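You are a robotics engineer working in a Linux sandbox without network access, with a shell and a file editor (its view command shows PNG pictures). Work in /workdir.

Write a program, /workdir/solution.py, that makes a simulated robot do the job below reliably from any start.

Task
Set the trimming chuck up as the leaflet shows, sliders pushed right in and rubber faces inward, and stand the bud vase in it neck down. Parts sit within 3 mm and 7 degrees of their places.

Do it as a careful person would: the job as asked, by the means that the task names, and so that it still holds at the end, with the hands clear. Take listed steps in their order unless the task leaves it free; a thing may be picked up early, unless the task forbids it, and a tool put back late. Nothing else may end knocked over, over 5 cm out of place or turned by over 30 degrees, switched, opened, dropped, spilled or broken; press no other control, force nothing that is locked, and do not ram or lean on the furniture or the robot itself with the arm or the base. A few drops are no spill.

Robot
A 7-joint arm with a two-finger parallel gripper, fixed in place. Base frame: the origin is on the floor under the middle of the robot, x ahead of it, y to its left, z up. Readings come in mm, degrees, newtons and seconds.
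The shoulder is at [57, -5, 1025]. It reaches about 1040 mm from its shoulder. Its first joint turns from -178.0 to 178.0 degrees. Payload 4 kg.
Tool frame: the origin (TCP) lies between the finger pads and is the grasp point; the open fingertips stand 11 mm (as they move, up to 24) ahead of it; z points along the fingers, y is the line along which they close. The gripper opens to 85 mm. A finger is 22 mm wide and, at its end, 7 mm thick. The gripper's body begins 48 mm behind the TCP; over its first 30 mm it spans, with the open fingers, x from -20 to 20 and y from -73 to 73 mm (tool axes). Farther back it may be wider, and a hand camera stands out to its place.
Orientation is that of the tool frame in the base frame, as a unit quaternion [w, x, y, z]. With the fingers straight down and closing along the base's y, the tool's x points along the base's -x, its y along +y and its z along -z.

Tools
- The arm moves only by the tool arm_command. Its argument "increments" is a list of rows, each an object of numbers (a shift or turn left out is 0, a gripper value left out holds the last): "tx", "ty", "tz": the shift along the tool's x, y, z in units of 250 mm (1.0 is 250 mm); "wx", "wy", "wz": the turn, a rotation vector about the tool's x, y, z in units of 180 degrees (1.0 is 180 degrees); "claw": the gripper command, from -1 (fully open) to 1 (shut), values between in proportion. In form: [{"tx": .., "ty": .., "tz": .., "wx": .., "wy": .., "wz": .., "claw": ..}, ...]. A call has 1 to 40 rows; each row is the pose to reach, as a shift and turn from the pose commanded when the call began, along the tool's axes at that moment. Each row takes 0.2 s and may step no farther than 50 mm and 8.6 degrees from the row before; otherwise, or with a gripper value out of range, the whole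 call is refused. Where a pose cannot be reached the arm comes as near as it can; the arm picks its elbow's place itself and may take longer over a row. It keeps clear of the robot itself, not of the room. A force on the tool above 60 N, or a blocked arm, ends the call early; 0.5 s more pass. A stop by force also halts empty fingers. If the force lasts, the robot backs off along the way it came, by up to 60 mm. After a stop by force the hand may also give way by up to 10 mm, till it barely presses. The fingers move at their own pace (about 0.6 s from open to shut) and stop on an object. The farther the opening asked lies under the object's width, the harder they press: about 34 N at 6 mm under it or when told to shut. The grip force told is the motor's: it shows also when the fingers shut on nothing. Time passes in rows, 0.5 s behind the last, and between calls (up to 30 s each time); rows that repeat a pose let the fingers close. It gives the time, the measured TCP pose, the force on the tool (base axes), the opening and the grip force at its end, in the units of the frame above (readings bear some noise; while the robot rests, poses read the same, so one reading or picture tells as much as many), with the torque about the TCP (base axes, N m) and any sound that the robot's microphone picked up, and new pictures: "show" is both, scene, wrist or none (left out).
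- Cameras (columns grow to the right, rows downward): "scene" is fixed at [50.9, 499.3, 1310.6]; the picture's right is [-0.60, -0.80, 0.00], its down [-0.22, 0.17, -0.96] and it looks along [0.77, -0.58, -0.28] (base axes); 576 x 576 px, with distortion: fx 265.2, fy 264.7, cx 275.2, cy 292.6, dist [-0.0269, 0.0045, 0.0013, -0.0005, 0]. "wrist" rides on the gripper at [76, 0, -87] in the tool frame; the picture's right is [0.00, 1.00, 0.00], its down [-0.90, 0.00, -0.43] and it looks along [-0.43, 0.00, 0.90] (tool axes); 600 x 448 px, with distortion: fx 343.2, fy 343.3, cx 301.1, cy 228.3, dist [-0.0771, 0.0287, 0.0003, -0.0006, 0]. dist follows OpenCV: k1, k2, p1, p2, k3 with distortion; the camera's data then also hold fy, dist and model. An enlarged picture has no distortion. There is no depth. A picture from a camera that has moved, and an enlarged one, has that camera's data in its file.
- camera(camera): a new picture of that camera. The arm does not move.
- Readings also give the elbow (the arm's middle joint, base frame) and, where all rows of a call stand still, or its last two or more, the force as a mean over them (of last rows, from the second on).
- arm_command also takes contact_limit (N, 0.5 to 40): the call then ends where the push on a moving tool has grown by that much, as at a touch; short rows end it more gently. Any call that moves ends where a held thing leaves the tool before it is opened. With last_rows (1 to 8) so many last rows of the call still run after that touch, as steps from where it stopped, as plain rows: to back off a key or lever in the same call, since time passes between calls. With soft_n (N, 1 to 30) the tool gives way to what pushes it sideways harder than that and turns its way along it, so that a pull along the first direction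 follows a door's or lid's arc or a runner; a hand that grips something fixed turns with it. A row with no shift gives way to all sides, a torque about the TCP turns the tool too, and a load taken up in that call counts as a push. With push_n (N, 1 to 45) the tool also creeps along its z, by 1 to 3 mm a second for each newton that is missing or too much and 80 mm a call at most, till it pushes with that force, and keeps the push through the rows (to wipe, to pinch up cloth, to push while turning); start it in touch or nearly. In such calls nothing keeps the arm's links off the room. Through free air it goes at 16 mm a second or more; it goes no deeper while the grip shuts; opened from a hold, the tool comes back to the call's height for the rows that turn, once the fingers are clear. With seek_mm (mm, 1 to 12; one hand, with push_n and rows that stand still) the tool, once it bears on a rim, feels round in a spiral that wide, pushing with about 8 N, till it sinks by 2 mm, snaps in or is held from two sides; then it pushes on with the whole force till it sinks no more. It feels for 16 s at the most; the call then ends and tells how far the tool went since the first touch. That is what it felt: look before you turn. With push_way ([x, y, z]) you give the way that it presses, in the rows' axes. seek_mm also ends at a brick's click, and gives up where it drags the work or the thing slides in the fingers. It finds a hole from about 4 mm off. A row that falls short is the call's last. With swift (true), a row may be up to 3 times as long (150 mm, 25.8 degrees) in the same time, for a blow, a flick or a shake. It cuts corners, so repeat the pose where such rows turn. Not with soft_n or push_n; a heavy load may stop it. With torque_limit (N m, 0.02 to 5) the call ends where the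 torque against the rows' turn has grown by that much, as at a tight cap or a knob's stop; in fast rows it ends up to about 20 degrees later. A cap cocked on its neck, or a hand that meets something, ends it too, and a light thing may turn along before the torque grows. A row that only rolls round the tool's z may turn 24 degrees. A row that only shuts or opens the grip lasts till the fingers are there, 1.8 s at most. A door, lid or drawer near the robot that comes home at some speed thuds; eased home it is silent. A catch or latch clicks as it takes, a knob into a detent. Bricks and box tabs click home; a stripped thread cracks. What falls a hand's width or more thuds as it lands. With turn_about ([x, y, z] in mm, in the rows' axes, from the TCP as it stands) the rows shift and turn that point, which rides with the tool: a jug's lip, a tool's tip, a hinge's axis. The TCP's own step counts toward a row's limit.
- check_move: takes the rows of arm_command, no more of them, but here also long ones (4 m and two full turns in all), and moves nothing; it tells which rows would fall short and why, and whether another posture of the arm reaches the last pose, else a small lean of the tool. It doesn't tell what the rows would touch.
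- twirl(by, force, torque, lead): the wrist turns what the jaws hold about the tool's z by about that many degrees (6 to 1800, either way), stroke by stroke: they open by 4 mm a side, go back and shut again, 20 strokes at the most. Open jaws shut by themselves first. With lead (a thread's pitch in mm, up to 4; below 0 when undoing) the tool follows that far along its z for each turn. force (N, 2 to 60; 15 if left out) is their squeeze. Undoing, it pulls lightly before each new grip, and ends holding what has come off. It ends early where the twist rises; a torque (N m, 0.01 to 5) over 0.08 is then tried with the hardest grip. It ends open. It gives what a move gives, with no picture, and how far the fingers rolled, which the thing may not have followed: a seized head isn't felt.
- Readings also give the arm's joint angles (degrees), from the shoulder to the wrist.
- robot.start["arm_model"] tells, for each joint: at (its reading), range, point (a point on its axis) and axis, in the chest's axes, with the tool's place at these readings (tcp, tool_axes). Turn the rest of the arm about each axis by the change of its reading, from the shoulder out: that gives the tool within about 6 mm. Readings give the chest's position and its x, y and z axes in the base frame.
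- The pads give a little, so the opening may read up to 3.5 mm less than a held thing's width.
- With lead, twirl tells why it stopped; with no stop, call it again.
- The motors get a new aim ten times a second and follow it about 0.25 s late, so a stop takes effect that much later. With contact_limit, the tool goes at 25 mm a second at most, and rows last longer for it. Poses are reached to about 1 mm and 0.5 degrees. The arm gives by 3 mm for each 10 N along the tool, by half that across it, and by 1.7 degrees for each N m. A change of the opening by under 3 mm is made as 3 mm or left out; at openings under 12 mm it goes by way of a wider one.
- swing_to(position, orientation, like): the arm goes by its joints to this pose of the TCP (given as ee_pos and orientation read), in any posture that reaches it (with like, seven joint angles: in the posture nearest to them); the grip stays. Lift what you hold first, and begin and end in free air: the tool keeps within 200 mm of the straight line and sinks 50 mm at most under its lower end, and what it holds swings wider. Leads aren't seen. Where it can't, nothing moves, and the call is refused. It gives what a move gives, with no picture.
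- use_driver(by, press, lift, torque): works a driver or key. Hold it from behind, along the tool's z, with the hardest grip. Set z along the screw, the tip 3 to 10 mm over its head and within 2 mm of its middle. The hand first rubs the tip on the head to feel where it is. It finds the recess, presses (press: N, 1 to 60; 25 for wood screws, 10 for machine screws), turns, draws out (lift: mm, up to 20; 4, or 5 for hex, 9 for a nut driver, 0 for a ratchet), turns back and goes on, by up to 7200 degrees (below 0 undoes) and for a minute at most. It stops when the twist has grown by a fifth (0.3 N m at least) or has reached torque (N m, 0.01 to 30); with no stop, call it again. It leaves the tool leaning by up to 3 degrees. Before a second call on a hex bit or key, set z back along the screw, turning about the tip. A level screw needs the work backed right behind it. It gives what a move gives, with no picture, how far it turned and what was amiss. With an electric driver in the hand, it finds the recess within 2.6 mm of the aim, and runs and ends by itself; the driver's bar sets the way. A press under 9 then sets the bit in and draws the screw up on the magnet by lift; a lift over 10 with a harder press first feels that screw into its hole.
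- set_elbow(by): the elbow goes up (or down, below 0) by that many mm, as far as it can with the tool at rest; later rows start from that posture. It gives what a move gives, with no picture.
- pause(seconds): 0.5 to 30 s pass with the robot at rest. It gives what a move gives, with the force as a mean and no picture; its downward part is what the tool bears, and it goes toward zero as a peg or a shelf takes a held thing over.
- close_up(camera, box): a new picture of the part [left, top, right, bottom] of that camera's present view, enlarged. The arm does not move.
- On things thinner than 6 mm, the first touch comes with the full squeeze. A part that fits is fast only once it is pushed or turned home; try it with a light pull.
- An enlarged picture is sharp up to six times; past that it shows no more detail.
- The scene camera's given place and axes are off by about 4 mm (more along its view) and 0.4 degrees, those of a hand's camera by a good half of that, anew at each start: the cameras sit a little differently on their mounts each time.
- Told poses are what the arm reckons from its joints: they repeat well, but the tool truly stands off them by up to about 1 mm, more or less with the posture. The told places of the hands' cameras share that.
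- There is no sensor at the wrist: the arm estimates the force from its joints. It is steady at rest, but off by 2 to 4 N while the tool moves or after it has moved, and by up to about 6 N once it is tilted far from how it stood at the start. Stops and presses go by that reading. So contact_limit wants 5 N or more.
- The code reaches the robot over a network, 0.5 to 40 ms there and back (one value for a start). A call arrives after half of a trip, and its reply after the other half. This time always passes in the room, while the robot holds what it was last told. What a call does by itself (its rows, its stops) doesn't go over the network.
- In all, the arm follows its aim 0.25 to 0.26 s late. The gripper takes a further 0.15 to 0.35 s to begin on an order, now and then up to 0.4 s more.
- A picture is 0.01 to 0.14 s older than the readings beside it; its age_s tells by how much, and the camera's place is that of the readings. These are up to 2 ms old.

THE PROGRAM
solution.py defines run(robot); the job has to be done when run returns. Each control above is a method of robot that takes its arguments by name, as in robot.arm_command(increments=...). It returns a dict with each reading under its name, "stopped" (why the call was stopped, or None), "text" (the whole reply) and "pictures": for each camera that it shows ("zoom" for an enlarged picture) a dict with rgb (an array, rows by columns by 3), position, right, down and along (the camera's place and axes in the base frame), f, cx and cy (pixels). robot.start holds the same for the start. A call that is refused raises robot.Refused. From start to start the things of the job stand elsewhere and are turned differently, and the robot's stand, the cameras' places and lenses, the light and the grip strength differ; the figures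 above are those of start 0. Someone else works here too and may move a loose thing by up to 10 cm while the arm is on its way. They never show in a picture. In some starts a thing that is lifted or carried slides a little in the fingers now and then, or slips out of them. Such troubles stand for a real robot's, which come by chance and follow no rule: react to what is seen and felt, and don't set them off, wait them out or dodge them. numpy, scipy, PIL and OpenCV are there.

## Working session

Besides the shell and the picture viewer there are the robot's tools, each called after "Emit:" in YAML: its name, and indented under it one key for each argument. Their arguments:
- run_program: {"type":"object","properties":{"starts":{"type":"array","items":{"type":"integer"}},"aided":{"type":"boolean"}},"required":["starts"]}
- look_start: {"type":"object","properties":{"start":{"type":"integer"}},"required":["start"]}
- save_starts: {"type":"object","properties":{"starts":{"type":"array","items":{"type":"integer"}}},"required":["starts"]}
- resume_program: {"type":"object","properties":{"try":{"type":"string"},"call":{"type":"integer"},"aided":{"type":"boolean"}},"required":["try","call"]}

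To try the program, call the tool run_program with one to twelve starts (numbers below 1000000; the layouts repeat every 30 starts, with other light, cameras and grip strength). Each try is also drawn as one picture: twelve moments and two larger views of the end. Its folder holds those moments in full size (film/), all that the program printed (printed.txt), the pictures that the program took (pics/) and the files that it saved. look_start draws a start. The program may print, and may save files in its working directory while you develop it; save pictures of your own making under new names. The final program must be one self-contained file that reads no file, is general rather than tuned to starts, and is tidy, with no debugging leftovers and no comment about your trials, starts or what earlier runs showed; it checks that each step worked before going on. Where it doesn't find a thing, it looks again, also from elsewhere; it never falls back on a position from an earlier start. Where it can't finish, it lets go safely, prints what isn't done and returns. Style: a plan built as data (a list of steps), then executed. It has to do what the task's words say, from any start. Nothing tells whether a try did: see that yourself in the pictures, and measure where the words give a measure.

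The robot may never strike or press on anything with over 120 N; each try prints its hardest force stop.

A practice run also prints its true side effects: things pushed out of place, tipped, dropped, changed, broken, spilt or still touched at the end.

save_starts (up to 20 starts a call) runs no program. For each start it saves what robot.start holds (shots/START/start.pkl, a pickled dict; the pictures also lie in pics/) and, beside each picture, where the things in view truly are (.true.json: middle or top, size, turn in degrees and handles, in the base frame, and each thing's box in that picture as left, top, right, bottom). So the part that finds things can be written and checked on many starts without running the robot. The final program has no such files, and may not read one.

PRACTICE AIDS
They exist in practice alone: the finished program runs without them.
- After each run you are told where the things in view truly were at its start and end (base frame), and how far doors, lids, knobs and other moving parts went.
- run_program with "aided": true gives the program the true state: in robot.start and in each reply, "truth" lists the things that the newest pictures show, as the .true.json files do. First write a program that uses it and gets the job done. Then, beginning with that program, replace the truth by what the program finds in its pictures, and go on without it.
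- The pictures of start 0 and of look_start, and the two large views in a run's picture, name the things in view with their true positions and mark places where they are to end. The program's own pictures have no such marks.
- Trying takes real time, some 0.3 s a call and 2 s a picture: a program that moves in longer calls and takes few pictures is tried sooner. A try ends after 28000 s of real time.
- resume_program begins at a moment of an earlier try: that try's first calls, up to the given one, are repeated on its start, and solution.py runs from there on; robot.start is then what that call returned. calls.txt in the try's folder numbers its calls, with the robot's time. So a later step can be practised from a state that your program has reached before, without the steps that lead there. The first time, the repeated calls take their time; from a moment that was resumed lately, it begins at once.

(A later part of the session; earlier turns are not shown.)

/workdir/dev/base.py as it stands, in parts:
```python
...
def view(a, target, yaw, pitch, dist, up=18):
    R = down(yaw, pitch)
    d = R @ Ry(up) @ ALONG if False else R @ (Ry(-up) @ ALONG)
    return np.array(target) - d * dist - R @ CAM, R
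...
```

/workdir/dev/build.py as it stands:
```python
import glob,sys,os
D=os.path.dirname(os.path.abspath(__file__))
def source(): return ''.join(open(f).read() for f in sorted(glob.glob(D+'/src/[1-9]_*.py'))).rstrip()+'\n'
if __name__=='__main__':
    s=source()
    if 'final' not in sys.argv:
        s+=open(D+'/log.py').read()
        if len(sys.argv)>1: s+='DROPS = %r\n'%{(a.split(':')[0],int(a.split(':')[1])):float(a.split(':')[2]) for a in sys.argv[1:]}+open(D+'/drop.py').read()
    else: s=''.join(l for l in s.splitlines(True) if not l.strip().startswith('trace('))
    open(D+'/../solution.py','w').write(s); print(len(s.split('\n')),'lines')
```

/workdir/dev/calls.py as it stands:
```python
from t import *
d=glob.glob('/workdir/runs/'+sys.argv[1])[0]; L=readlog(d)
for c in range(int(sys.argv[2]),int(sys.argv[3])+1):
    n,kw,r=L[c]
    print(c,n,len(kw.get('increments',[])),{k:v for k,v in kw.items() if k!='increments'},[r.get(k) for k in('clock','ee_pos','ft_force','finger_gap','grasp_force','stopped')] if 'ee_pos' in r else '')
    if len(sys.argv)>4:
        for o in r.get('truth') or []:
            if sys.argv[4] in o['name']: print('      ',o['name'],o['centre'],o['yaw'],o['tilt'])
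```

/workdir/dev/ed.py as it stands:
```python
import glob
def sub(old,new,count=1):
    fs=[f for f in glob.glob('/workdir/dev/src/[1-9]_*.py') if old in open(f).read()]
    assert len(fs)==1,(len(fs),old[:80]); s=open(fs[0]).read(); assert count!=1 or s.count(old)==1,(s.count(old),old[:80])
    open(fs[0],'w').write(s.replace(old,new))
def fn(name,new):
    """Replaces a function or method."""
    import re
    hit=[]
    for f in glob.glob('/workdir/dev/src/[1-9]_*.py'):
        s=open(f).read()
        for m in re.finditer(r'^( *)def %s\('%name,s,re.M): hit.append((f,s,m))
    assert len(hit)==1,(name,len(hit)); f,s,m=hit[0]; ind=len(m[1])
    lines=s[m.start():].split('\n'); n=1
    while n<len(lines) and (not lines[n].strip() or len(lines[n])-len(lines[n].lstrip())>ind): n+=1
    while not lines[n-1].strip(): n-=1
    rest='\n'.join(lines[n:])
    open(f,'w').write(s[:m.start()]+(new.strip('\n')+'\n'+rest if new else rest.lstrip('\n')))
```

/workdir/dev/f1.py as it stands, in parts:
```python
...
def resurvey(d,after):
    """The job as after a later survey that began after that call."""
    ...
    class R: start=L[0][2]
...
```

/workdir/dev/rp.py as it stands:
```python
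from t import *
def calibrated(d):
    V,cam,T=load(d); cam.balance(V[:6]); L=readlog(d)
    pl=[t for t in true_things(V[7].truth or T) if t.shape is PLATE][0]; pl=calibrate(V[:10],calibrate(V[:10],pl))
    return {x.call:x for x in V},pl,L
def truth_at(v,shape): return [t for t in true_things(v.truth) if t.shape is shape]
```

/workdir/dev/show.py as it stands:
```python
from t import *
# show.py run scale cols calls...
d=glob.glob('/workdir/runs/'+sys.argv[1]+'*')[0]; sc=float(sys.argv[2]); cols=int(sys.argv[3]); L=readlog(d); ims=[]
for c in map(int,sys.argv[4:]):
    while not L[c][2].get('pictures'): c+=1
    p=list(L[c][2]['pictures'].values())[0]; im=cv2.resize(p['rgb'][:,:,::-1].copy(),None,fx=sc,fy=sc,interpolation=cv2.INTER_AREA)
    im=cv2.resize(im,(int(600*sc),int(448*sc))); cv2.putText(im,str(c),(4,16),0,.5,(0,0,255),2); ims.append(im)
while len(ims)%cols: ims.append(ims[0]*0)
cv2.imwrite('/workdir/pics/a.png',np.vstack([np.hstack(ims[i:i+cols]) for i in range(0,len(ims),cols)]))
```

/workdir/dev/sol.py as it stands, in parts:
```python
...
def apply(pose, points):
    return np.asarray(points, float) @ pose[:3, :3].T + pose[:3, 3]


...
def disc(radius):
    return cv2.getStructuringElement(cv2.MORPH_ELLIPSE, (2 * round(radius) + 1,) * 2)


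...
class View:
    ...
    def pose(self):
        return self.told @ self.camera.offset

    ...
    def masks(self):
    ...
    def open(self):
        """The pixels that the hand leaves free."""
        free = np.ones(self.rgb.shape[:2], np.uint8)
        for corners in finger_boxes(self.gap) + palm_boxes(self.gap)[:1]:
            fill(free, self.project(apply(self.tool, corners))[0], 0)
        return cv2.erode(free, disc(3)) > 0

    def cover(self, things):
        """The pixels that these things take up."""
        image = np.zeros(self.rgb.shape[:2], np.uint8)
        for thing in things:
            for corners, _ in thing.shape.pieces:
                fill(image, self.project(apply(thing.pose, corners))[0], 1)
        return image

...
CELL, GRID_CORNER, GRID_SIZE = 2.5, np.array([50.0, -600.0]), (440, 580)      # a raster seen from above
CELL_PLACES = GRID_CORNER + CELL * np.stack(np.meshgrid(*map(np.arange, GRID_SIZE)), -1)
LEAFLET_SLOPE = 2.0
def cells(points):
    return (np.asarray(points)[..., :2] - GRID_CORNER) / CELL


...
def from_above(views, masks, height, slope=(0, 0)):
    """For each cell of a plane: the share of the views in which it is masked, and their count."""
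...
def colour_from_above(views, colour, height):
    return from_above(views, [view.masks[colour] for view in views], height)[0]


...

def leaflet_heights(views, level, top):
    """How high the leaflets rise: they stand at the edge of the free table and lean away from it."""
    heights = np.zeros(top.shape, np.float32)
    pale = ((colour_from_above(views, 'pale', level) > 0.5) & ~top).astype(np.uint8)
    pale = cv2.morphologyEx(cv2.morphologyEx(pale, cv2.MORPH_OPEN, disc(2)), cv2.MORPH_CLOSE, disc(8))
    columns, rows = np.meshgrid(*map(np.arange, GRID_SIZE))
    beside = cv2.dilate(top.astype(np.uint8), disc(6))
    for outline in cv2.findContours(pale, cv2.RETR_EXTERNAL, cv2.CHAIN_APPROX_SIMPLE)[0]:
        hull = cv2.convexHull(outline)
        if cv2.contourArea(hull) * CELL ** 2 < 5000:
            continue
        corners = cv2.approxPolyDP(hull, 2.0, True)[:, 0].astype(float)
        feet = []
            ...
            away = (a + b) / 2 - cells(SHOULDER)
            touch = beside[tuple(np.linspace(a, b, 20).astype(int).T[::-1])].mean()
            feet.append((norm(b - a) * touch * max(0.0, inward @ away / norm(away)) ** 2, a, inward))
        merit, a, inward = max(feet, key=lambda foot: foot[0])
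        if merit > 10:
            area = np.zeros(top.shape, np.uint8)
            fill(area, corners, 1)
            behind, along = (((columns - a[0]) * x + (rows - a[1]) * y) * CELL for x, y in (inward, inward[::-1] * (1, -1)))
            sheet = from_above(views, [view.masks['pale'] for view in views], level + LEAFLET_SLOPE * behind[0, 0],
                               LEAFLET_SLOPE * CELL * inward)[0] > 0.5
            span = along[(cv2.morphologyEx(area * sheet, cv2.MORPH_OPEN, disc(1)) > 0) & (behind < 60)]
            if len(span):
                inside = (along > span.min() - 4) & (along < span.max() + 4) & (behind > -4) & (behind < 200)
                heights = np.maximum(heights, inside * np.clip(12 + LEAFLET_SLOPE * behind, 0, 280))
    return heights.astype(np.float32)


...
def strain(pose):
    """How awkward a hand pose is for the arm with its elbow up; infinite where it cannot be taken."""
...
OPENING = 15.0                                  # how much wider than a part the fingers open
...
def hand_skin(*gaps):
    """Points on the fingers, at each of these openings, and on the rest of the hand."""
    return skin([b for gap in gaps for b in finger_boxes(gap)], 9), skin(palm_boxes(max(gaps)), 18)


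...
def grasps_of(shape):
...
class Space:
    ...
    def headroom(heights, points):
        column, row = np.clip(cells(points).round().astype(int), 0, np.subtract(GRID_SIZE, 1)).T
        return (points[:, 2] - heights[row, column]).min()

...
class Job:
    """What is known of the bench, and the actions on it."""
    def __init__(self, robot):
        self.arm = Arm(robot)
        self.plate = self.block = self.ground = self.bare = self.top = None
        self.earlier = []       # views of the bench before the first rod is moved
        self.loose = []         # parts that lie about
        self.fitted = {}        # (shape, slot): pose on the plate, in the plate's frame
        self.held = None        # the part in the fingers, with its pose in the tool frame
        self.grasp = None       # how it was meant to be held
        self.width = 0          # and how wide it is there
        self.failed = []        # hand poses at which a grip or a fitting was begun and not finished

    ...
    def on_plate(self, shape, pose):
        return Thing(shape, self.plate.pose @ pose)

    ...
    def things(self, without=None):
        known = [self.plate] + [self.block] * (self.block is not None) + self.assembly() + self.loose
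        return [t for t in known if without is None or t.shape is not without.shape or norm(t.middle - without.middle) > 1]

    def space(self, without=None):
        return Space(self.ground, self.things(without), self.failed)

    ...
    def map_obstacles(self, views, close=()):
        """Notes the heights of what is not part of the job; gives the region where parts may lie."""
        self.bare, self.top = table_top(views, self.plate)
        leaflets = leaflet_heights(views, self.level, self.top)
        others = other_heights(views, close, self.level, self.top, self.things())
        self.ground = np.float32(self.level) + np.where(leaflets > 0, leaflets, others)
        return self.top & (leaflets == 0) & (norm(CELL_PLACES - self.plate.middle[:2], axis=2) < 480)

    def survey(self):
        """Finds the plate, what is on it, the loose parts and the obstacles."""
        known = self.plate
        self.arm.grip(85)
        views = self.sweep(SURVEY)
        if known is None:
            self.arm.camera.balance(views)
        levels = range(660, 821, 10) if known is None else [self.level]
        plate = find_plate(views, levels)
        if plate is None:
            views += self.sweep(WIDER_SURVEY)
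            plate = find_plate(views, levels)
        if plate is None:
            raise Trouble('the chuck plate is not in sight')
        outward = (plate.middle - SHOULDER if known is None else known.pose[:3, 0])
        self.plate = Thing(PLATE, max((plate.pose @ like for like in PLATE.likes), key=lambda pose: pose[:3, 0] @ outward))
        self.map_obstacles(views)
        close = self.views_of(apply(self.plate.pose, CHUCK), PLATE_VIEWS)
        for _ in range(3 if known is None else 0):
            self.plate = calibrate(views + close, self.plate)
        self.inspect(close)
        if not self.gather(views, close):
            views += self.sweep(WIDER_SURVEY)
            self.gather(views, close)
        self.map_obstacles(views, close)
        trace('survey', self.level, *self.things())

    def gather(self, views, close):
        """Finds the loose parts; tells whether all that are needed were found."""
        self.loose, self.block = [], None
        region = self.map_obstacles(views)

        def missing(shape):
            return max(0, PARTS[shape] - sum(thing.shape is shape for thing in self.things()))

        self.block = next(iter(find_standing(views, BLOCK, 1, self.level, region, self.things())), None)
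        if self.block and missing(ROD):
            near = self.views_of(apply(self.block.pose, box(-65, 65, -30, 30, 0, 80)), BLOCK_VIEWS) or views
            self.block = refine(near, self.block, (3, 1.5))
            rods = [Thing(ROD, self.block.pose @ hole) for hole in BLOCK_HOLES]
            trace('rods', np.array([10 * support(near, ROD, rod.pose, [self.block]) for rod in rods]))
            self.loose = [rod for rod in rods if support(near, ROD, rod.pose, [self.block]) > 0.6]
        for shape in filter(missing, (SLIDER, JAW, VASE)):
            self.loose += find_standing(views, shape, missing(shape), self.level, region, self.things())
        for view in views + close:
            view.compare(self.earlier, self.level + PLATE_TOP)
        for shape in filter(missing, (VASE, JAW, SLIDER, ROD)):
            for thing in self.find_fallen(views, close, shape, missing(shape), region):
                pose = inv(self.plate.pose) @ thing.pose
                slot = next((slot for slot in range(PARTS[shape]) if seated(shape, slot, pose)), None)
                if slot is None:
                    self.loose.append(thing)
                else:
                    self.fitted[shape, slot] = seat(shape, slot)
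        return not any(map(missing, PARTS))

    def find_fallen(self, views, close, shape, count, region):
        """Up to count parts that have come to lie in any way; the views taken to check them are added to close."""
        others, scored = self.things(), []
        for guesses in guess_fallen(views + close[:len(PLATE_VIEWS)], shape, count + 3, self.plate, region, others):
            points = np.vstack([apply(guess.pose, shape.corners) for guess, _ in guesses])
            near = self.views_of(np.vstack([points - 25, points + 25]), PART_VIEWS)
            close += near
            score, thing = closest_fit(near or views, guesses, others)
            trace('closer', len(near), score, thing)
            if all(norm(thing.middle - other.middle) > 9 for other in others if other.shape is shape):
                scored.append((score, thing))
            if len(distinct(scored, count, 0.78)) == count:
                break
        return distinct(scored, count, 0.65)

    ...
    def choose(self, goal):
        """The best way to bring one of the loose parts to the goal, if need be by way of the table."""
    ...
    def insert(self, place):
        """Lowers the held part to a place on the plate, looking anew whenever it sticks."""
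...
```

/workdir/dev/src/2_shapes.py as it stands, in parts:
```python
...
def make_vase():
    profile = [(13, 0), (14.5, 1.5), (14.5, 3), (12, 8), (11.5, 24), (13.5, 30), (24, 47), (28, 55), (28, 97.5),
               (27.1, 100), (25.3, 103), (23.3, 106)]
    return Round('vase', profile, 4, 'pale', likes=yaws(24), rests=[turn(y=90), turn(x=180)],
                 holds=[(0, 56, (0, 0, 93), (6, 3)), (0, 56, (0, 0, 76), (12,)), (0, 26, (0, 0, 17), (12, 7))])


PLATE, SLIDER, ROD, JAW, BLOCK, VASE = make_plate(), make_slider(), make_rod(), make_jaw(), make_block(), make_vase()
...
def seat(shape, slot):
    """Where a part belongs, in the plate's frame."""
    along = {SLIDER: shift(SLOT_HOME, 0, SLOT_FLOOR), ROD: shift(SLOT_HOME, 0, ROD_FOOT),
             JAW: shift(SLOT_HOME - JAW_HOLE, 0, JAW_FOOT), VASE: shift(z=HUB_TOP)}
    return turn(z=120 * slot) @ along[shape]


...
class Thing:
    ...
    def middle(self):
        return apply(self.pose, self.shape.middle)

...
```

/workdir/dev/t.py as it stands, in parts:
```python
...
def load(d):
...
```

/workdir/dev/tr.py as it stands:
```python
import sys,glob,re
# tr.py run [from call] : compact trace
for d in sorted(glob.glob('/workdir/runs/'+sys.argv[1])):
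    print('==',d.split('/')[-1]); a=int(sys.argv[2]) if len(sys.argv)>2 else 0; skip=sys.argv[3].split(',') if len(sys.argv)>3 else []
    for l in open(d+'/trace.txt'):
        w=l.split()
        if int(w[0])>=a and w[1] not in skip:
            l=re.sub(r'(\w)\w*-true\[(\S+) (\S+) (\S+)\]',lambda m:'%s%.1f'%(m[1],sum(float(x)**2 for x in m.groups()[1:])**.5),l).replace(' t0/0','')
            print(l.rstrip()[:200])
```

```bash
cd /workdir/dev; cat >> log.py <<'EOF'
_sv = Job.survey
def _survey(self):
    _sv(self)
    with open('states.pkl', 'ab') as f:
        _pk.dump((_ROBOT.n, self.ground.astype(np.float16) if 0 else self.ground, self.top, self.bare, self.plate.pose, self.block and self.block.pose,
                  [(t.shape.name, t.pose) for t in self.loose], {(s.name, k): p for (s, k), p in self.fitted.items()}), f)
Job.survey = _survey
EOF
cat > st.py <<'EOF'
from t import *
SH={s.name:s for s in (PLATE,SLIDER,ROD,JAW,BLOCK,VASE)}
def state(run,call=0):
    f=open('/workdir/runs/'+run+'/states.pkl','rb')
    while True:
        n,ground,top,bare,plate,block,loose,fitted=pickle.load(f)
        if n>=call: break
    job=Job.__new__(Job); job.ground,job.top,job.bare=ground,top,bare; job.plate=Thing(PLATE,plate); job.block=None if block is None else Thing(BLOCK,block)
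    job.loose=[Thing(SH[a],p) for a,p in loose]; job.fitted={(SH[a],k):p for (a,k),p in fitted.items()}; job.failed=[]; job.held=None; job.slack=0
    return job
def explain(job,part,grasps=None,n=8):
    sp=job.space(part); R=[]
    for g in grasps or grasps_of(part.shape):
        for like in part.shape.likes:
            h=part.pose@like@g.pose
            if h[2,2]>-.3 or abs(h[2,1])>.5: continue
            f,p=(apply(h,x) for x in hand_skin(g.width,g.width+OPENING)); R.append((round(sp.headroom(sp.tight,f),1),round(sp.headroom(sp.fair,p),1),round(strain(h),1),g.width,round(g.cost,1),*h[:3,2].round(2),*h[:3,3].round()))
    for r in sorted(set(R),key=lambda r:-min(r[0],r[1]/2)+100*(r[2]==np.inf))[:n]: print(r)
    c=cells(part.middle).round().astype(int); w=np.s_[c[1]-60:c[1]+60,c[0]-60:c[0]+60]; ims=[]
    for h in (job.ground,sp.tight):
        im=cv2.applyColorMap(np.clip((h[w]-job.level)*2,0,255).astype(np.uint8),cv2.COLORMAP_JET); im=cv2.resize(im,None,fx=3,fy=3,interpolation=0)
        for cs,_ in part.shape.pieces:
            P=(cells(apply(part.pose,cs))-c+60.5)*3; cv2.polylines(im,[cv2.convexHull(P.astype(np.int32))],True,(255,255,255))
        ims.append(im[::-1])
    cv2.imwrite('/workdir/pics/a.png',np.hstack(ims))
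EOF
export OMP_NUM_THREADS=1 OPENBLAS_NUM_THREADS=1; python3 - <<'EOF'
from f1 import *
from st import explain
sol.trace0=lambda *a:None
job,W=resurvey('/workdir/runs/027_start19',[435])
pickle.dump((465,job.ground,job.top,job.bare,job.plate.pose,job.block and job.block.pose,[(t.shape.name,t.pose) for t in job.loose],{(s.name,k):p for (s,k),p in job.fitted.items()}),open('/workdir/runs/027_start19/states.pkl','wb'))
explain(job,[t for t in job.loose if t.shape is VASE][0],n=12)
EOF
```

```text
   time 16 [('jaw', 0), ('jaw', 1), ('jaw', 2), ('rod', 0), ('rod', 1), ('rod', 2), ('slider', 0), ('slider', 1), ('slider', 2)]
(-21.0, -55.4, 0.9, 56, 0.3, 0.49, 0.25, -0.84, 690.0, -4.0, 782.0)
(-21.0, -55.4, 0.7, 56, 0.3, 0.49, 0.25, -0.84, 690.0, -4.0, 782.0)
(-28.1, -55.8, 0.5, 56, 0.3, 0.48, -0.27, -0.84, 691.0, 5.0, 782.0)
(-28.1, -55.8, 0.7, 56, 0.3, 0.48, -0.27, -0.84, 691.0, 5.0, 782.0)
(-24.7, -57.9, 0.9, 56, 0.0, 0.49, 0.25, -0.84, 692.0, -3.0, 779.0)
(-24.7, -57.9, 0.7, 56, 0.0, 0.49, 0.25, -0.84, 692.0, -3.0, 779.0)
(-31.3, -61.3, 0.0, 56, 0.3, 0.42, -0.51, -0.75, 692.0, 9.0, 780.0)
(-31.3, -61.3, 0.4, 56, 0.3, 0.42, -0.51, -0.75, 692.0, 9.0, 780.0)
(-31.8, -43.8, 0.5, 56, 0.0, 0.48, -0.27, -0.84, 692.0, 4.0, 779.0)
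(-31.8, -43.8, 0.7, 56, 0.0, 0.48, -0.27, -0.84, 692.0, 4.0, 779.0)
(-30.5, -65.3, 0.0, 56, 0.3, 0.37, 0.7, -0.61, 692.0, -12.0, 778.0)
(-30.5, -65.3, 0.5, 56, 0.3, 0.37, 0.7, -0.61, 692.0, -12.0, 778.0)
```

View /workdir/pics/a.png

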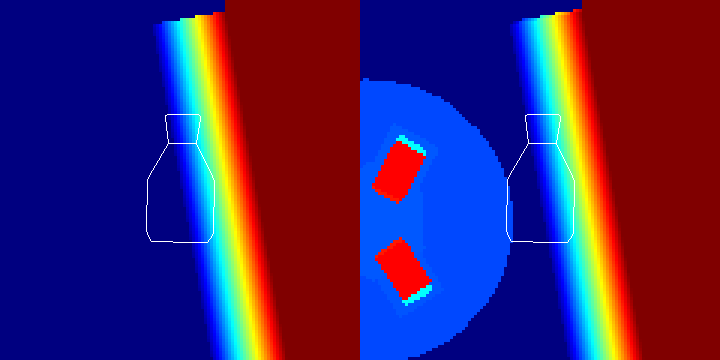

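```bash
cd /workdir/dev; cat > /tmp/e1.py <<'EOF'
import sys; sys.path.insert(0,'/workdir/dev')
from ed import *
sub('''def leaflet_heights(views, level, top):''','''def leaflet_heights(views, level, top, known):''')
sub('''    pale = ((colour_from_above(views, 'pale', level) > 0.5) & ~top).astype(np.uint8)
''','''    papers = [view.masks['pale'] & (cv2.dilate(view.cover(known), disc(3)) == 0) for view in views]
    pale = ((from_above(views, papers, level)[0] > 0.5) & ~top).astype(np.uint8)
''')
sub('''            sheet = from_above(views, [view.masks['pale'] for view in views], level + LEAFLET_SLOPE * behind[0, 0],
                               LEAFLET_SLOPE * CELL * inward)[0] > 0.5
''','''            sheet = from_above(views, papers, level + LEAFLET_SLOPE * behind[0, 0], LEAFLET_SLOPE * CELL * inward)[0] > 0.5
''')
sub('''        """Notes the heights of what is not part of the job; gives the region where parts may lie."""''','''        """Notes the heights of what is not part of the job, and the region where parts may lie."""''')
sub('''leaflet_heights(views, self.level, self.top)''','''leaflet_heights(views, self.level, self.top, [thing for thing in self.loose if thing.shape is VASE])''')
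sub('''        return self.top & (leaflets == 0) & (norm(CELL_PLACES - self.plate.middle[:2], axis=2) < 480)
''','''        self.region |= self.top & (leaflets == 0) & (norm(CELL_PLACES - self.plate.middle[:2], axis=2) < 480)
''')
sub('''        region = self.map_obstacles(views)
''','''        self.map_obstacles(views)
''')
sub('''BLOCK, 1, self.level, region, self.things())''','''BLOCK, 1, self.level, self.region, self.things())''')
sub('''missing(shape), self.level, region, self.things())''','''missing(shape), self.level, self.region, self.things())''')
sub('''self.find_fallen(views, close, shape, missing(shape), region)''','''self.find_fallen(views, close, shape, missing(shape))''')
sub('''def find_fallen(self, views, close, shape, count, region)''','''def find_fallen(self, views, close, shape, count)''')
sub('''count + 3, self.plate, region, others)''','''count + 3, self.plate, self.region, others)''')
sub('''        self.earlier = []  ''','''        self.region = np.zeros(GRID_SIZE[::-1], bool)
        self.earlier = []  ''')
EOF
python3 /tmp/e1.py; export OMP_NUM_THREADS=1 OPENBLAS_NUM_THREADS=1; cat > s3.py <<'EOF'
from f1 import *
from st import explain
tr=sol.trace0; sol.trace0=lambda *a: tr(*a) if a[0].strip() in ('closer','way out','drag','choose') else None
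job,W=resurvey('/workdir/runs/'+sys.argv[1],[int(sys.argv[2])])
pickle.dump((int(sys.argv[2]),job.ground,job.top,job.bare,job.plate.pose,job.block and job.block.pose,[(t.shape.name,t.pose) for t in job.loose],{(s.name,k):p for (s,k),p in job.fitted.items()}),open('/workdir/runs/%s/states.pkl'%sys.argv[1],'wb'))
explain(job,[t for t in job.loose if t.shape is VASE][0],n=8); job.choose(job.on_plate(VASE,seat(VASE,0)))
EOF
python3 s3.py 027_start19 435
```

```text
    closer 3 0.88 v1.3 t90/90
   time 14 [('jaw', 0), ('jaw', 1), ('jaw', 2), ('rod', 0), ('rod', 1), ('rod', 2), ('slider', 0), ('slider', 1), ('slider', 2)]
(12.2, 44.6, 0.0, 26, 2.8, 0.24, -0.27, -0.93, 697.0, 81.0, 783.0)
(12.2, 44.6, 0.3, 26, 2.8, 0.24, -0.27, -0.93, 697.0, 81.0, 783.0)
(10.0, 43.6, 0.0, 26, 2.4, 0.26, -0.01, -0.97, 698.0, 76.0, 779.0)
(10.0, 43.6, 0.1, 26, 2.4, 0.26, -0.01, -0.97, 698.0, 76.0, 779.0)
(7.6, 40.0, 0.0, 26, 2.4, 0.24, -0.27, -0.93, 698.0, 79.0, 779.0)
(7.6, 40.0, 0.3, 26, 2.4, 0.24, -0.27, -0.93, 698.0, 79.0, 779.0)
(14.8, 12.0, 0.0, 26, 2.8, 0.26, -0.01, -0.97, 696.0, 76.0, 784.0)
(6.0, 36.6, 0.0, 26, 2.4, 0.26, 0.25, -0.93, 698.0, 73.0, 779.0)
    choose [699.8 40.3 767.6] cost 3.23 5.32 width 26 lean 105.00 [437.5 200.0 768.1]
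```

View /workdir/pics/a.png

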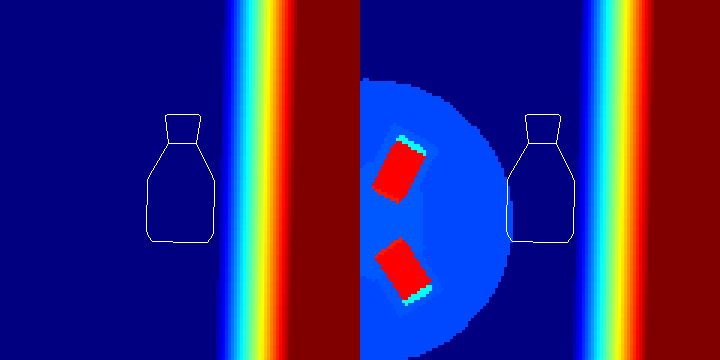

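```bash
cd /workdir; python3 dev/build.py
```

```text
1774 lines
```

Emit:
resume_program:
  try: "027_start19"
  call: 438
  aided: true

```text
start 19: the program ran to its end; ended at 924 s after 70 calls; force stops 0; side effects: none; picture: runs/029_start19/film.png
truly, at the start (base frame, mm): chuck plate middle [558.0, 3.0, 753.0], turned -88.0 degrees; chuck slider middle [394.0, 55.0, 758.0], turned -162.0 degrees; square rod middle [440.0, -172.0, 781.0], turned -112.0 degrees; chuck jaw middle [386.0, 233.0, 754.0], turned 150.0 degrees; chuck slider middle [634.0, 185.0, 758.0], turned -90.0 degrees; square rod middle [426.0, -206.0, 781.0], turned -112.0 degrees; chuck jaw middle [460.0, 237.0, 754.0], turned 99.0 degrees; chuck slider middle [535.0, 177.0, 758.0], turned 16.0 degrees; square rod middle [412.0, -239.0, 781.0], turned -112.0 degrees; chuck jaw middle [629.0, 251.0, 754.0], turned -112.0 degrees; upturned bud vase middle [565.0, -212.0, 793.0], turned -118.0 degrees
truly, at the end (base frame, mm): chuck plate middle [558.0, 3.0, 753.0], turned -88.0 degrees; chuck slider middle [502.0, 2.0, 770.0], turned -178.0 degrees; square rod middle [584.0, 53.0, 803.0], turned -28.0 degrees; chuck jaw middle [581.0, 45.0, 836.0], turned 62.0 degrees; chuck slider middle [584.0, 53.0, 770.0], turned -118.0 degrees; chuck jaw middle [583.0, -36.0, 836.0], turned -58.0 degrees; chuck slider middle [588.0, -44.0, 770.0], turned -58.0 degrees; square rod middle [502.0, 2.0, 803.0], turned -88.0 degrees; chuck jaw middle [511.0, 2.0, 836.0], turned -178.0 degrees; upturned bud vase middle [558.0, 4.0, 820.0], turned 22.0 degrees; bisque collar middle [528.0, -171.0, 755.0], turned -90.0 degrees; leaflet middle [829.0, 32.0, 873.0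], turned -91.0 degrees; rod block middle [424.0, -205.0, 752.0], turned -112.0 degrees
Done: the chuck is set up and the vase stands in it.
```

```bash
cd /workdir/dev; python3 tr.py 029_start19 0 inspect,plate,fallen,survey | head -60
```

```text
== 029_start19
 31 closer 3 0.87 v1.7 t90/90
 31 STEP stand the vase neck down between the jaws
 31 choose [699.6 40.3 769.0] cost 3.23 5.32 width 26 lean 105.00 [437.5 200.0 768.6]
 34 look 0.82 v1.3 t90/90
 37 gripped 23.70 [-0.3 0.1 -0.4]
 42 choose [437.5 200.0 768.6] cost 1.52 1.43 width 56 lean 45.00 None
 45 look 0.87 v2.0 t90/90
 48 gripped 54.70 [-0.2 -0.3 0.1]
 49 ref 0.77 [0.2 -0.2 0.0] 0.03 v2.3 t90/90
 53 hold 0.85 [0.0 -0.0 -0.6] -0.02 v1.6
 55 lowered True [-0.5 0.4 0.8]
 58 confirm 0 0.85 [-0.4 0.1 0.3] [0.2 0.3 0.0] v1.3
```

```bash
cd /workdir; sed -i 's/(0, 26, (0, 0, 17), (12, 7))/(0, 25, (0, 0, 17), (12, 7))/' dev/src/2_shapes.py; python3 dev/build.py slider:1:0.3 slider:4:0.9 jaw:1:0.3 jaw:4:0.9 vase:1:0.9
```

```text
1800 lines
```

Emit:
run_program:
  starts: [1,7,14,21]
  aided: true

```text
start 1: the program ran to its end; ended at 3720 s after 1493 calls; force stops 0; side effects: chuck jaw on the floor; picture: runs/030_start1/film.png
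truly, at the start (base frame, mm): chuck plate middle [534.0, 78.0, 753.0], turned -87.0 degrees; chuck slider middle [489.0, 317.0, 758.0], turned -157.0 degrees; square rod middle [493.0, -149.0, 781.0], turned -118.0 degrees; chuck jaw middle [421.0, 285.0, 754.0], turned -131.0 degrees; chuck slider middle [620.0, 257.0, 758.0], turned -144.0 degrees; square rod middle [476.0, -181.0, 781.0], turned -118.0 degrees; chuck jaw middle [547.0, 267.0, 754.0], turned 105.0 degrees; chuck slider middle [680.0, 236.0, 758.0], turned 175.0 degrees; square rod middle [459.0, -212.0, 781.0], turned -118.0 degrees; chuck jaw middle [720.0, 322.0, 754.0], turned -56.0 degrees; upturned bud vase middle [675.0, -153.0, 793.0], turned 56.0 degrees; bisque collar middle [595.0, -140.0, 755.0], turned -90.0 degrees; rod block middle [476.0, -181.0, 752.0], turned -118.0 degrees; leaflet middle [825.0, 55.0, 873.0], turned -90.0 degrees; torn screen middle [600.0, -320.0, 760.0], turned -90.0 degrees
truly, at the end (base frame, mm): chuck plate middle [534.0, 78.0, 753.0], turned -87.0 degrees; chuck slider middle [566.0, 32.0, 770.0], turned 123.0 degrees; square rod middle [565.0, 32.0, 803.0], turned -147.0 degrees; chuck jaw middle [556.0, 120.0, 836.0], turned 63.0 degrees; chuck slider middle [560.0, 128.0, 770.0], turned 63.0 degrees; square rod middle [479.0, 76.0, 803.0], turned -87.0 degrees; chuck jaw middle [488.0, 77.0, 836.0], turned -177.0 degrees; chuck slider middle [478.0, 76.0, 770.0], turned 3.0 degrees; upturned bud vase middle [675.0, -153.0, 793.0], turned 56.0 degrees; leaflet middle [825.0, 55.0, 873.0], turned -90.0 degrees
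Trouble: practice drop of a slider.
Trouble: practice drop of a slider.
Trouble: the slider does not sit well in the fingers.
Trouble: practice drop of a jaw.
Trouble: practice drop of a jaw.
Trouble: no loose jaw is in sight.
Trouble: no loose jaw is in sight.
Trouble: no loose jaw is in sight.
Trouble: no loose jaw is in sight.
Trouble: no loose jaw is in sight.
Trouble: no loose jaw is in sight.
Trouble: no loose jaw is in sight.
Trouble: no loose jaw is in sight.
Trouble: no loose jaw is in sight.
Not done: put a jaw on rod 3, rubber face inward; stand the vase neck down between the jaws

start 7: the program ran to its end; ended at 4634 s after 1780 calls; force stops 0; side effects: none; picture: runs/030_start7/film.png
truly, at the start (base frame, mm): chuck plate middle [586.0, 211.0, 753.0], turned -178.0 degrees; chuck slider middle [366.0, 378.0, 758.0], turned 96.0 degrees; square rod middle [478.0, 43.0, 781.0], turned -101.0 degrees; chuck jaw middle [417.0, 444.0, 754.0], turned 145.0 degrees; chuck slider middle [587.0, 455.0, 758.0], turned 104.0 degrees; square rod middle [471.0, 8.0, 781.0], turned -101.0 degrees; chuck jaw middle [488.0, 410.0, 754.0], turned 111.0 degrees; chuck slider middle [572.0, 381.0, 758.0], turned -22.0 degrees; square rod middle [465.0, -27.0, 781.0], turned -101.0 degrees; chuck jaw middle [634.0, 398.0, 754.0], turned 11.0 degrees; upturned bud vase middle [597.0, 12.0, 799.0], turned -118.0 degrees
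truly, at the end (base frame, mm): chuck plate middle [586.0, 211.0, 753.0], turned -178.0 degrees; chuck slider middle [537.0, 181.0, 771.0], turned -148.0 degrees; square rod middle [534.0, 182.0, 804.0], turned -147.0 degrees; chuck jaw middle [635.0, 189.0, 837.0], turned -28.0 degrees; chuck slider middle [583.0, 268.0, 770.0], turned 92.0 degrees; square rod middle [583.0, 267.0, 803.0], turned -88.0 degrees; chuck jaw middle [584.0, 257.0, 835.0], turned 92.0 degrees; chuck slider middle [636.0, 185.0, 771.0], turned -28.0 degrees; square rod middle [639.0, 185.0, 804.0], turned -118.0 degrees; chuck jaw middle [537.0, 187.0, 837.0], turned -142.0 degrees; upturned bud vase middle [586.0, 187.0, 820.0], turned -76.0 degrees; red thumb nut middle [510.0, -265.0, 876.0], turned -90.0 degrees; torn screen middle [600.0, -170.0, 760.0], turned -90.0 degrees; bisque collar middle [597.0, 12.0, 755.0], turned -118.0 degrees; brush bridge middle [510.0, -350.0, 853.0], turned -90.0 degrees; new screen middle [510.0, -350.0, 827.0], turned -90.0 degrees
Trouble: practice drop of a slider.
Trouble: practice drop of a slider.
Trouble: practice drop of a jaw.
Trouble: practice drop of a jaw.
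Trouble: a jaw was hemmed in and had to be drawn out.
Trouble: practice drop of a vase.
Trouble: no loose slider is in sight.
Trouble: no loose slider is in sight.
Trouble: no loose slider is in sight.
Trouble: no loose slider is in sight.
Trouble: no loose slider is in sight.
Trouble: no loose slider is in sight.
Trouble: no loose slider is in sight.
Trouble: no loose slider is in sight.
Not done: push slider 1 right in; push slider 3 right in; stand a rod in slider 1; stand a rod in slider 3; put a jaw on rod 1, rubber face inward; put a jaw on rod 3, rubber face inward; stand the vase neck down between the jaws

start 14: the program ran to its end; ended at 1355 s after 811 calls; force stops 0; side effects: none; picture: runs/030_start14/film.png
truly, at the start (base frame, mm): chuck plate middle [598.0, 101.0, 753.0], turned -91.0 degrees; chuck slider middle [480.0, 263.0, 758.0], turned -26.0 degrees; square rod middle [485.0, -68.0, 781.0], turned -97.0 degrees; chuck jaw middle [568.0, 355.0, 754.0], turned 118.0 degrees; chuck slider middle [618.0, 263.0, 758.0], turned -153.0 degrees; square rod middle [481.0, -104.0, 781.0], turned -97.0 degrees; chuck jaw middle [442.0, 122.0, 754.0], turned -111.0 degrees; chuck slider middle [714.0, 286.0, 758.0], turned 99.0 degrees; square rod middle [476.0, -140.0, 781.0], turned -97.0 degrees; chuck jaw middle [659.0, 361.0, 754.0], turned 52.0 degrees; upturned bud vase middle [726.0, -123.0, 793.0], turned 9.0 degrees; rod block middle [481.0, -104.0, 752.0], turned -97.0 degrees
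truly, at the end (base frame, mm): chuck plate middle [598.0, 101.0, 753.0], turned -91.0 degrees; chuck slider middle [627.0, 149.0, 770.0], turned -121.0 degrees; chuck jaw middle [623.0, 142.0, 836.0], turned 59.0 degrees; chuck slider middle [626.0, 51.0, 770.0], turned -61.0 degrees; square rod middle [542.0, 101.0, 803.0], turned -91.0 degrees; chuck jaw middle [551.0, 101.0, 836.0], turned 179.0 degrees; chuck slider middle [541.0, 101.0, 770.0], turned 179.0 degrees; chuck jaw middle [621.0, 59.0, 836.0], turned -61.0 degrees; upturned bud vase middle [599.0, 101.0, 820.0], turned 122.0 degrees; bisque collar middle [645.0, -90.0, 755.0], turned -90.0 degrees; leaflet middle [875.0, 105.0, 873.0], turned -90.0 degrees; rod block middle [479.0, -104.0, 752.0], turned -97.0 degrees
Trouble: practice drop of a slider.
Trouble: stopped in row 2: the held thing left the tool; the commanded pose is now the measured one.
Trouble: practice drop of a slider.
Trouble: the slider is not where it was seen.
Trouble: no good grip on the slider was found.
Trouble: no good grip on the slider was found.
Trouble: a pose is out of reach.
Trouble: the slider is not where it was seen.
Trouble: practice drop of a jaw.
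Trouble: practice drop of a jaw.
Trouble: practice drop of a vase.
Trouble: stopped in row 1: the held thing left the tool; the commanded pose is now the measured one.
Done: the chuck is set up and the vase stands in it.

start 21: the program ran to its end; ended at 1086 s after 684 calls; force stops 0; side effects: none; picture: runs/030_start21/film.png
truly, at the start (base frame, mm): chuck plate middle [638.0, 192.0, 753.0], turned -88.0 degrees; chuck slider middle [427.0, 355.0, 758.0], turned -113.0 degrees; square rod middle [429.0, 29.0, 781.0], turned -85.0 degrees; chuck jaw middle [764.0, 402.0, 754.0], turned 86.0 degrees; chuck slider middle [463.0, 250.0, 758.0], turned 68.0 degrees; square rod middle [432.0, -7.0, 781.0], turned -85.0 degrees; chuck jaw middle [632.0, 408.0, 754.0], turned -166.0 degrees; chuck slider middle [696.0, 405.0, 758.0], turned -156.0 degrees; square rod middle [435.0, -42.0, 781.0], turned -85.0 degrees; chuck jaw middle [584.0, 44.0, 754.0], turned -4.0 degrees; upturned bud vase middle [732.0, -65.0, 793.0], turned -166.0 degrees; red thumb nut middle [560.0, -315.0, 876.0], turned -90.0 degrees; brush bridge middle [560.0, -400.0, 853.0], turned -90.0 degrees; new screen middle [560.0, -400.0, 827.0], turned -90.0 degrees; red thumb nut middle [560.0, -485.0, 876.0], turned -90.0 degrees; strainer stand middle [560.0, -400.0, 811.0], turned -90.0 degrees
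truly, at the end (base frame, mm): chuck plate middle [638.0, 192.0, 753.0], turned -88.0 degrees; chuck slider middle [582.0, 190.0, 770.0], turned -178.0 degrees; chuck jaw middle [663.0, 152.0, 835.0], turned -58.0 degrees; chuck slider middle [665.0, 241.0, 770.0], turned 62.0 degrees; square rod middle [581.0, 190.0, 803.0], turned 2.0 degrees; chuck jaw middle [661.0, 233.0, 836.0], turned 62.0 degrees; chuck slider middle [668.0, 143.0, 770.0], turned -58.0 degrees; square rod middle [665.0, 241.0, 803.0], turned -28.0 degrees; chuck jaw middle [590.0, 190.0, 836.0], turned -178.0 degrees; upturned bud vase middle [637.0, 192.0, 820.0], turned -126.0 degrees; leaflet middle [875.0, 155.0, 873.0], turned -90.0 degrees; bisque collar middle [645.0, -40.0, 755.0], turned -90.0 degrees; rod block middle [431.0, -7.0, 752.0], turned -85.0 degrees
Trouble: practice drop of a slider.
Trouble: the fingers missed the slider.
Trouble: practice drop of a slider.
Trouble: the slider is not where it was seen.
Trouble: the fingers missed the slider.
Trouble: the slider is not where it was seen.
Trouble: the fingers missed the slider.
Trouble: the fingers missed the slider.
Trouble: the fingers missed the slider.
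Trouble: practice drop of a jaw.
Trouble: practice drop of a jaw.
Trouble: practice drop of a vase.
Done: the chuck is set up and the vase stands in it.
```

```bash
cd /workdir/dev; S=inspect,plate,fallen,survey,STEP,rods,pushed,lowered,confirm; python3 tr.py 030_start21 20 $S | head -75 | cut -c1-130
```

```text
== 030_start21
 26 choose [427.4 355.6 758.2] cost 0.00 0.00 width 20 lean 0.00 None
 29 look 0.94 s0.5
 32 gripped 20.00 [0.3 -0.5 0.2]
 33 ref 0.97 [0.1 -1.1 0.0] 0.03 s1.0
 37 TROUBLE practice drop of a slider
 62 choose [463.8 250.9 758.2] cost 0.00 0.75 width 20 lean 0.00 None
 65 look 0.94 s0.4
 68 gripped 0.00 [0.0 -0.8 -0.0]
 68 TROUBLE the fingers missed the slider
 92 choose [425.6 200.6 758.2] cost 0.00 0.75 width 20 lean 0.00 None
 95 look 0.96 s0.4
 98 gripped 20.00 [-0.2 -0.1 0.6]
 99 ref 0.94 [-0.1 -0.8 0.0] 0.01 s0.8
103 hold 0.92 [-0.1 -0.2 -0.2] -0.01 s0.7 t0/1
111 choose [523.5 327.0 758.2] cost 0.00 0.00 width 20 lean 0.00 None
114 look 0.93 s0.6
117 gripped 20.00 [0.0 -0.4 0.5]
118 ref 0.98 [-0.0 -1.1 0.0] 0.04 s0.8
122 hold 0.95 [0.1 0.1 0.8] -0.00 s1.3
130 choose [696.3 406.4 758.2] cost 0.73 0.38 width 20 lean 15.00 None
133 look 0.86 s0.8
136 gripped 20.00 [0.2 -0.0 -0.3]
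137 ref 0.74 [-0.0 -1.1 0.0] 0.01 s0.9
141 TROUBLE practice drop of a slider
173 closer 3 0.87 s1.4 t58/57
173 way out 0.67 33 0.67
176 look 0.97 s1.6 t58/57
179 gripped 31.80 [0.5 -0.4 0.2]
184 choose [497.5 335.0 762.3] cost 1.80 4.15 width 32 lean 45.00 [540.0 -97.5 757.6]
187 look 0.47 s17.4 t58/99
187 TROUBLE the slider is not where it was seen
212 choose [484.9 325.8 757.6] cost 0.00 0.00 width 20 lean 0.00 None
215 look 0.56 s6.9 t0/99
218 gripped 31.80 [0.0 -0.3 -0.4]
218 TROUBLE the fingers missed the slider
243 choose [486.7 322.2 757.6] cost 1.00 0.00 width 20 lean 0.00 None
246 look 0.50 s6.0 t0/99
246 TROUBLE the slider is not where it was seen
271 choose [486.6 321.9 757.6] cost 0.72 0.37 width 20 lean 15.00 None
274 look 0.57 s6.8 t0/99
277 gripped 31.80 [0.3 -0.1 0.1]
277 TROUBLE the fingers missed the slider
302 choose [489.1 319.9 757.6] cost 1.20 0.00 width 32 lean 0.00 None
305 look 0.65 s5.3 t0/99
308 gripped 5.90 [1.5 1.2 6.1]
308 TROUBLE the fingers missed the slider
333 choose [479.9 307.7 757.6] cost 1.20 0.00 width 32 lean 0.00 None
336 look 0.68 s4.7 t0/99
339 gripped 5.90 [0.6 0.2 6.1]
339 TROUBLE the fingers missed the slider
370 closer 3 0.91 s1.0 t81/99
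370 choose [470.7 302.5 752.4] cost 2.44 10.37 width 32 lean 90.00 [540.0 -97.5 752.4]
373 look 0.96 s0.6 t81/99
376 gripped 31.80 [0.2 -1.0 -0.2]
381 choose [540.0 -97.5 752.4] cost 3.99 3.13 width 32 lean 45.00 [465.0 -175.0 757.7]
385 look 0.96 s1.4 t81/99
388 gripped 31.80 [0.6 0.1 -0.6]
393 choose [465.0 -175.0 757.7] cost 0.00 0.00 width 20 lean 0.00 None
396 look 0.88 s1.6
399 gripped 20.00 [0.6 -0.3 0.0]
400 ref 0.91 [0.0 -0.8 0.0] 0.00 s1.2
404 hold 0.95 [-0.2 0.3 0.4] -0.01 s0.8
434 choose [434.6 -41.6 780.7] cost 0.00 0.00 width 10 lean 0.00 None
437 look 0.88 r0.6
440 gripped 10.00 [-0.2 -0.3 0.1]
441 ref 0.83 [0.3 -0.5 0.0] 0.00 r1.0
445 hold 0.98 [-0.0 -0.5 0.0] 0.02 r1.2
450 choose [431.7 -5.8 780.7] cost 0.00 0.00 width 10 lean 0.00 None
453 look 0.94 r1.2
456 gripped 10.00 [0.2 -0.0 0.4]
457 ref 0.67 [0.5 -0.3 0.0] 0.00 r1.9
461 hold 0.93 [-0.0 -0.7 -0.2] 0.01 r1.8
466 choose [428.7 30.1 780.7] cost 0.00 0.00 width 10 lean 0.00 None
469 look 0.96 r0.8
```

```bash
cd /workdir/dev; S=inspect,plate,fallen,survey,STEP,rods,pushed,lowered,confirm; python3 tr.py 030_start14 20 $S | head -75 | cut -c1-130
```

```text
== 030_start14
 27 choose [617.4 263.8 757.5] cost 0.00 0.00 width 20 lean 0.00 None
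 30 look 0.94 s0.9
 33 gripped 20.00 [0.1 -0.7 0.8]
 34 ref 0.93 [-0.1 0.1 0.0] 0.02 s1.6 t0/1
 38 TROUBLE practice drop of a slider
 63 choose [479.7 263.2 757.5] cost 0.00 0.69 width 20 lean 0.00 None
 66 look 0.90 s1.1
 69 gripped 20.00 [0.0 -0.9 0.4]
 70 ref 0.85 [-0.3 0.5 0.0] 0.03 s1.5
 74 hold 0.92 [-0.3 0.3 0.6] 0.04 s1.3 t0/1
 82 choose [713.4 287.0 757.5] cost 1.00 0.38 width 20 lean 15.00 None
 85 look 0.96 s2.0
 88 gripped 20.00 [-0.2 -0.3 0.0]
 89 ref 0.95 [1.1 0.7 0.0] 0.02 s2.6
 90 TROUBLE stopped in row 2: the held thing left the tool; the commanded pose is now the measured one
114 choose [693.6 235.8 757.3] cost 1.10 0.00 width 20 lean 0.00 None
117 look 0.93 s1.6
120 gripped 20.00 [0.1 -0.6 -0.1]
121 ref 0.96 [0.2 0.8 0.0] 0.04 s1.4
125 hold 0.91 [-0.2 -0.4 -1.6] 0.04 s1.4
133 choose [639.0 234.6 757.3] cost 1.50 0.00 width 32 lean 0.00 None
136 look 0.93 s0.5
139 gripped 32.00 [0.4 -0.1 0.4]
140 ref 0.98 [0.1 -0.2 0.0] 0.02 s0.8
144 TROUBLE practice drop of a slider
176 closer 3 0.88 s1.0 t61/61
176 way out 0.75 34 0.75
180 look 0.98 s0.9 t61/61
183 gripped 32.50 [-0.6 -0.4 -0.1]
188 choose [475.0 260.0 762.1] cost 2.52 5.61 width 32 lean 60.00 [512.5 -245.0 757.3]
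191 look 0.40 s18.0 t61/99
191 TROUBLE the slider is not where it was seen
225 closer 3 0.91 s1.2 t81/99
225 choose [462.2 251.1 752.1] cost 2.20 9.56 width 32 lean 90.00 [510.0 -247.5 752.1]
229 look 0.97 s1.3 t81/99
232 gripped 32.00 [0.5 -0.2 -0.1]
237 way out 0.45 32 0.00
240 look 0.94 s0.9 t81/99
243 gripped 32.00 [0.1 -0.0 -0.1]
248 way out 0.00 32 0.00
252 look 0.97 s0.7 t81/99
255 gripped 32.00 [-0.3 0.2 -0.1]
260 way out 0.01 32 0.01
263 look 0.97 s1.0 t81/99
266 gripped 32.00 [-0.1 0.2 -0.4]
271 TROUBLE no good grip on the slider was found
307 closer 3 0.88 s0.9 t81/99
307 choose [510.0 -246.9 752.1] cost 1.35 9.14 width 32 lean 105.00 [475.0 260.0 752.1]
311 look 0.97 s0.8 t81/99
314 gripped 32.00 [-0.2 -0.2 -0.2]
319 way out 0.00 32 0.00
322 look 0.96 s1.2 t81/99
325 gripped 32.50 [-0.2 -0.6 -0.1]
330 way out 0.00 32 0.00
333 look 0.97 s1.4 t81/99
336 gripped 32.00 [-0.5 0.0 -0.0]
341 way out 0.00 32 0.00
344 look 0.97 s1.8 t81/99
347 gripped 32.50 [0.1 -0.2 -0.0]
352 TROUBLE no good grip on the slider was found
385 closer 3 0.93 s1.3 t81/99
385 choose [476.6 258.2 752.1] cost 3.88 4.02 width 32 lean 45.00 [512.5 -245.0 757.3]
389 look 0.95 s0.8 t81/99
392 gripped 32.00 [0.2 0.2 0.0]
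394 TROUBLE a pose is out of reach
427 choose [515.3 -243.5 757.3] cost 1.00 0.00 width 20 lean 0.00 None
430 look 0.00 s71.5
430 TROUBLE the slider is not where it was seen
456 choose [548.1 -150.7 757.4] cost 1.35 0.00 width 20 lean 0.00 None
459 look 0.89 s0.7
462 gripped 20.00 [0.1 0.1 -0.0]
463 ref 0.89 [-0.0 0.7 0.0] 0.04 s0.8
467 hold 0.94 [-0.1 0.1 -3.6] -0.03 s1.2
497 choose [475.7 -139.5 780.4] cost 0.00 0.00 width 10 lean 0.00 None
```

```bash
cd /workdir/dev; n=$(grep "practice drop of a vase" ../runs/030_start7/trace.txt | awk '{print $1}'); echo $n; python3 tr.py 030_start7 $n plate,fallen | head -42 | cut -c1-150; python3 calls.py 030_start7 $n $((n+30)) close_up | cut -c1-20
```

```text
421
== 030_start7
421 TROUBLE practice drop of a vase
443 inspect vase 0 0.36 [1.0 -0.2 -0.1] [0.7 -0.4 0.0]
443 inspect jaw 0 0.35 [-1.2 0.2 0.1] [1.4 -4.7 -2.2]
443 inspect jaw 1 0.93 [-1.8 -0.3 -0.1] [-0.4 -5.6 0.1]
443 inspect jaw 2 0.38 [0.4 -0.8 0.2] [0.7 -4.8 0.8]
443 inspect rod 1 0.55 [-0.6 -0.1 -0.0] [0.1 -0.7 -0.3]
443 inspect slider 1 0.81 [1.3 -0.4 -0.1] [0.0 0.2 -1.9]
445 rods [4.4 4.3 4.5]
451 closer 3 0.96 v2.0 t0/1
458 closer 3 0.89 j2.1 t2/2
465 closer 3 0.88 j2.5 t2/2
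471 closer 3 0.89 j2.6 t6/6
478 closer 3 0.57 s9.2 t3/2
484 closer 3 0.55 s13.4 t0/2
490 closer 3 0.59 s11.4 t90/2
497 closer 3 0.58 s2.7 t90/2
503 closer 3 0.78 r329.7 t11/6
510 closer 3 0.78 r331.6 t20/6
531 rods [4.5 5.0 4.9]
537 closer 3 0.95 v2.1 t0/1
543 closer 3 0.88 j2.4 t2/2
549 closer 3 0.89 j2.6 t6/6
556 closer 3 0.55 s10.1 t3/2
563 closer 3 0.55 s13.4 t0/2
569 closer 3 0.61 s2.3 t2/2
575 closer 3 0.59 s11.4 t90/2
582 closer 3 0.78 r329.4 t11/6
589 closer 3 0.76 r334.6 t24/6
589 survey 741.02 p2.2 block@[470.0 7.4 753.0] j2.3 t6/6 r1.9 t1/3 s1.2 v2.1 t0/1 j2.6 t6/6 j2.4 t2/2 r329.4 t11/6 r334.6 t24/6
589 STEP push slider 1 right in
589 TROUBLE no loose slider is in sight
613 inspect vase 0 0.37 [0.8 -0.8 -0.5] [0.7 -0.0 0.0]
613 inspect jaw 0 0.37 [-1.0 0.5 0.1] [-0.6 -4.6 0.4]
613 inspect jaw 1 0.90 [-1.8 -0.2 0.4] [-0.7 -5.4 0.2]
613 inspect jaw 2 0.37 [0.4 -0.5 0.1] [0.3 -4.6 0.3]
613 inspect rod 1 0.49 [-0.6 -0.4 -0.0] [0.5 -0.7 0.2]
613 inspect slider 1 0.81 [1.3 -0.2 -0.2] [0.1 0.2 -1.2]
615 rods [4.3 3.9 4.8]
621 closer 3 0.96 v2.2 t0/1
628 closer 3 0.89 j2.5 t6/6
635 closer 3 0.88 j3.2 t5/6
421 arm_command 1 {}
422 arm_command 1 {}
423 arm_command 1 {}
424 arm_command 13 {
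425 camera 0 {'camer
426 arm_command 4 {}
427 camera 0 {'camer
428 arm_command 8 {}
429 camera 0 {'camer
430 arm_command 3 {}
431 camera 0 {'camer
432 arm_command 7 {}
433 camera 0 {'camer
434 arm_command 4 {}
435 camera 0 {'camer
436 arm_command 8 {}
437 close_up 0 {'cam
438 arm_command 18 {
439 close_up 0 {'cam
440 arm_command 14 {
441 close_up 0 {'cam
442 arm_command 14 {
443 close_up 0 {'cam
444 arm_command 13 {
445 close_up 0 {'cam
446 arm_command 7 {}
447 close_up 0 {'cam
448 arm_command 18 {
449 close_up 0 {'cam
450 arm_command 25 {
451 close_up 0 {'camException ignored on flushing sys.stdout:
BrokenPipeError: [Errno 32] Broken pipe
```

```bash
cd /workdir/dev; python3 show.py 030_start7 0.6 3 437 439 441 443 503 510
```

```text
(no output)
```

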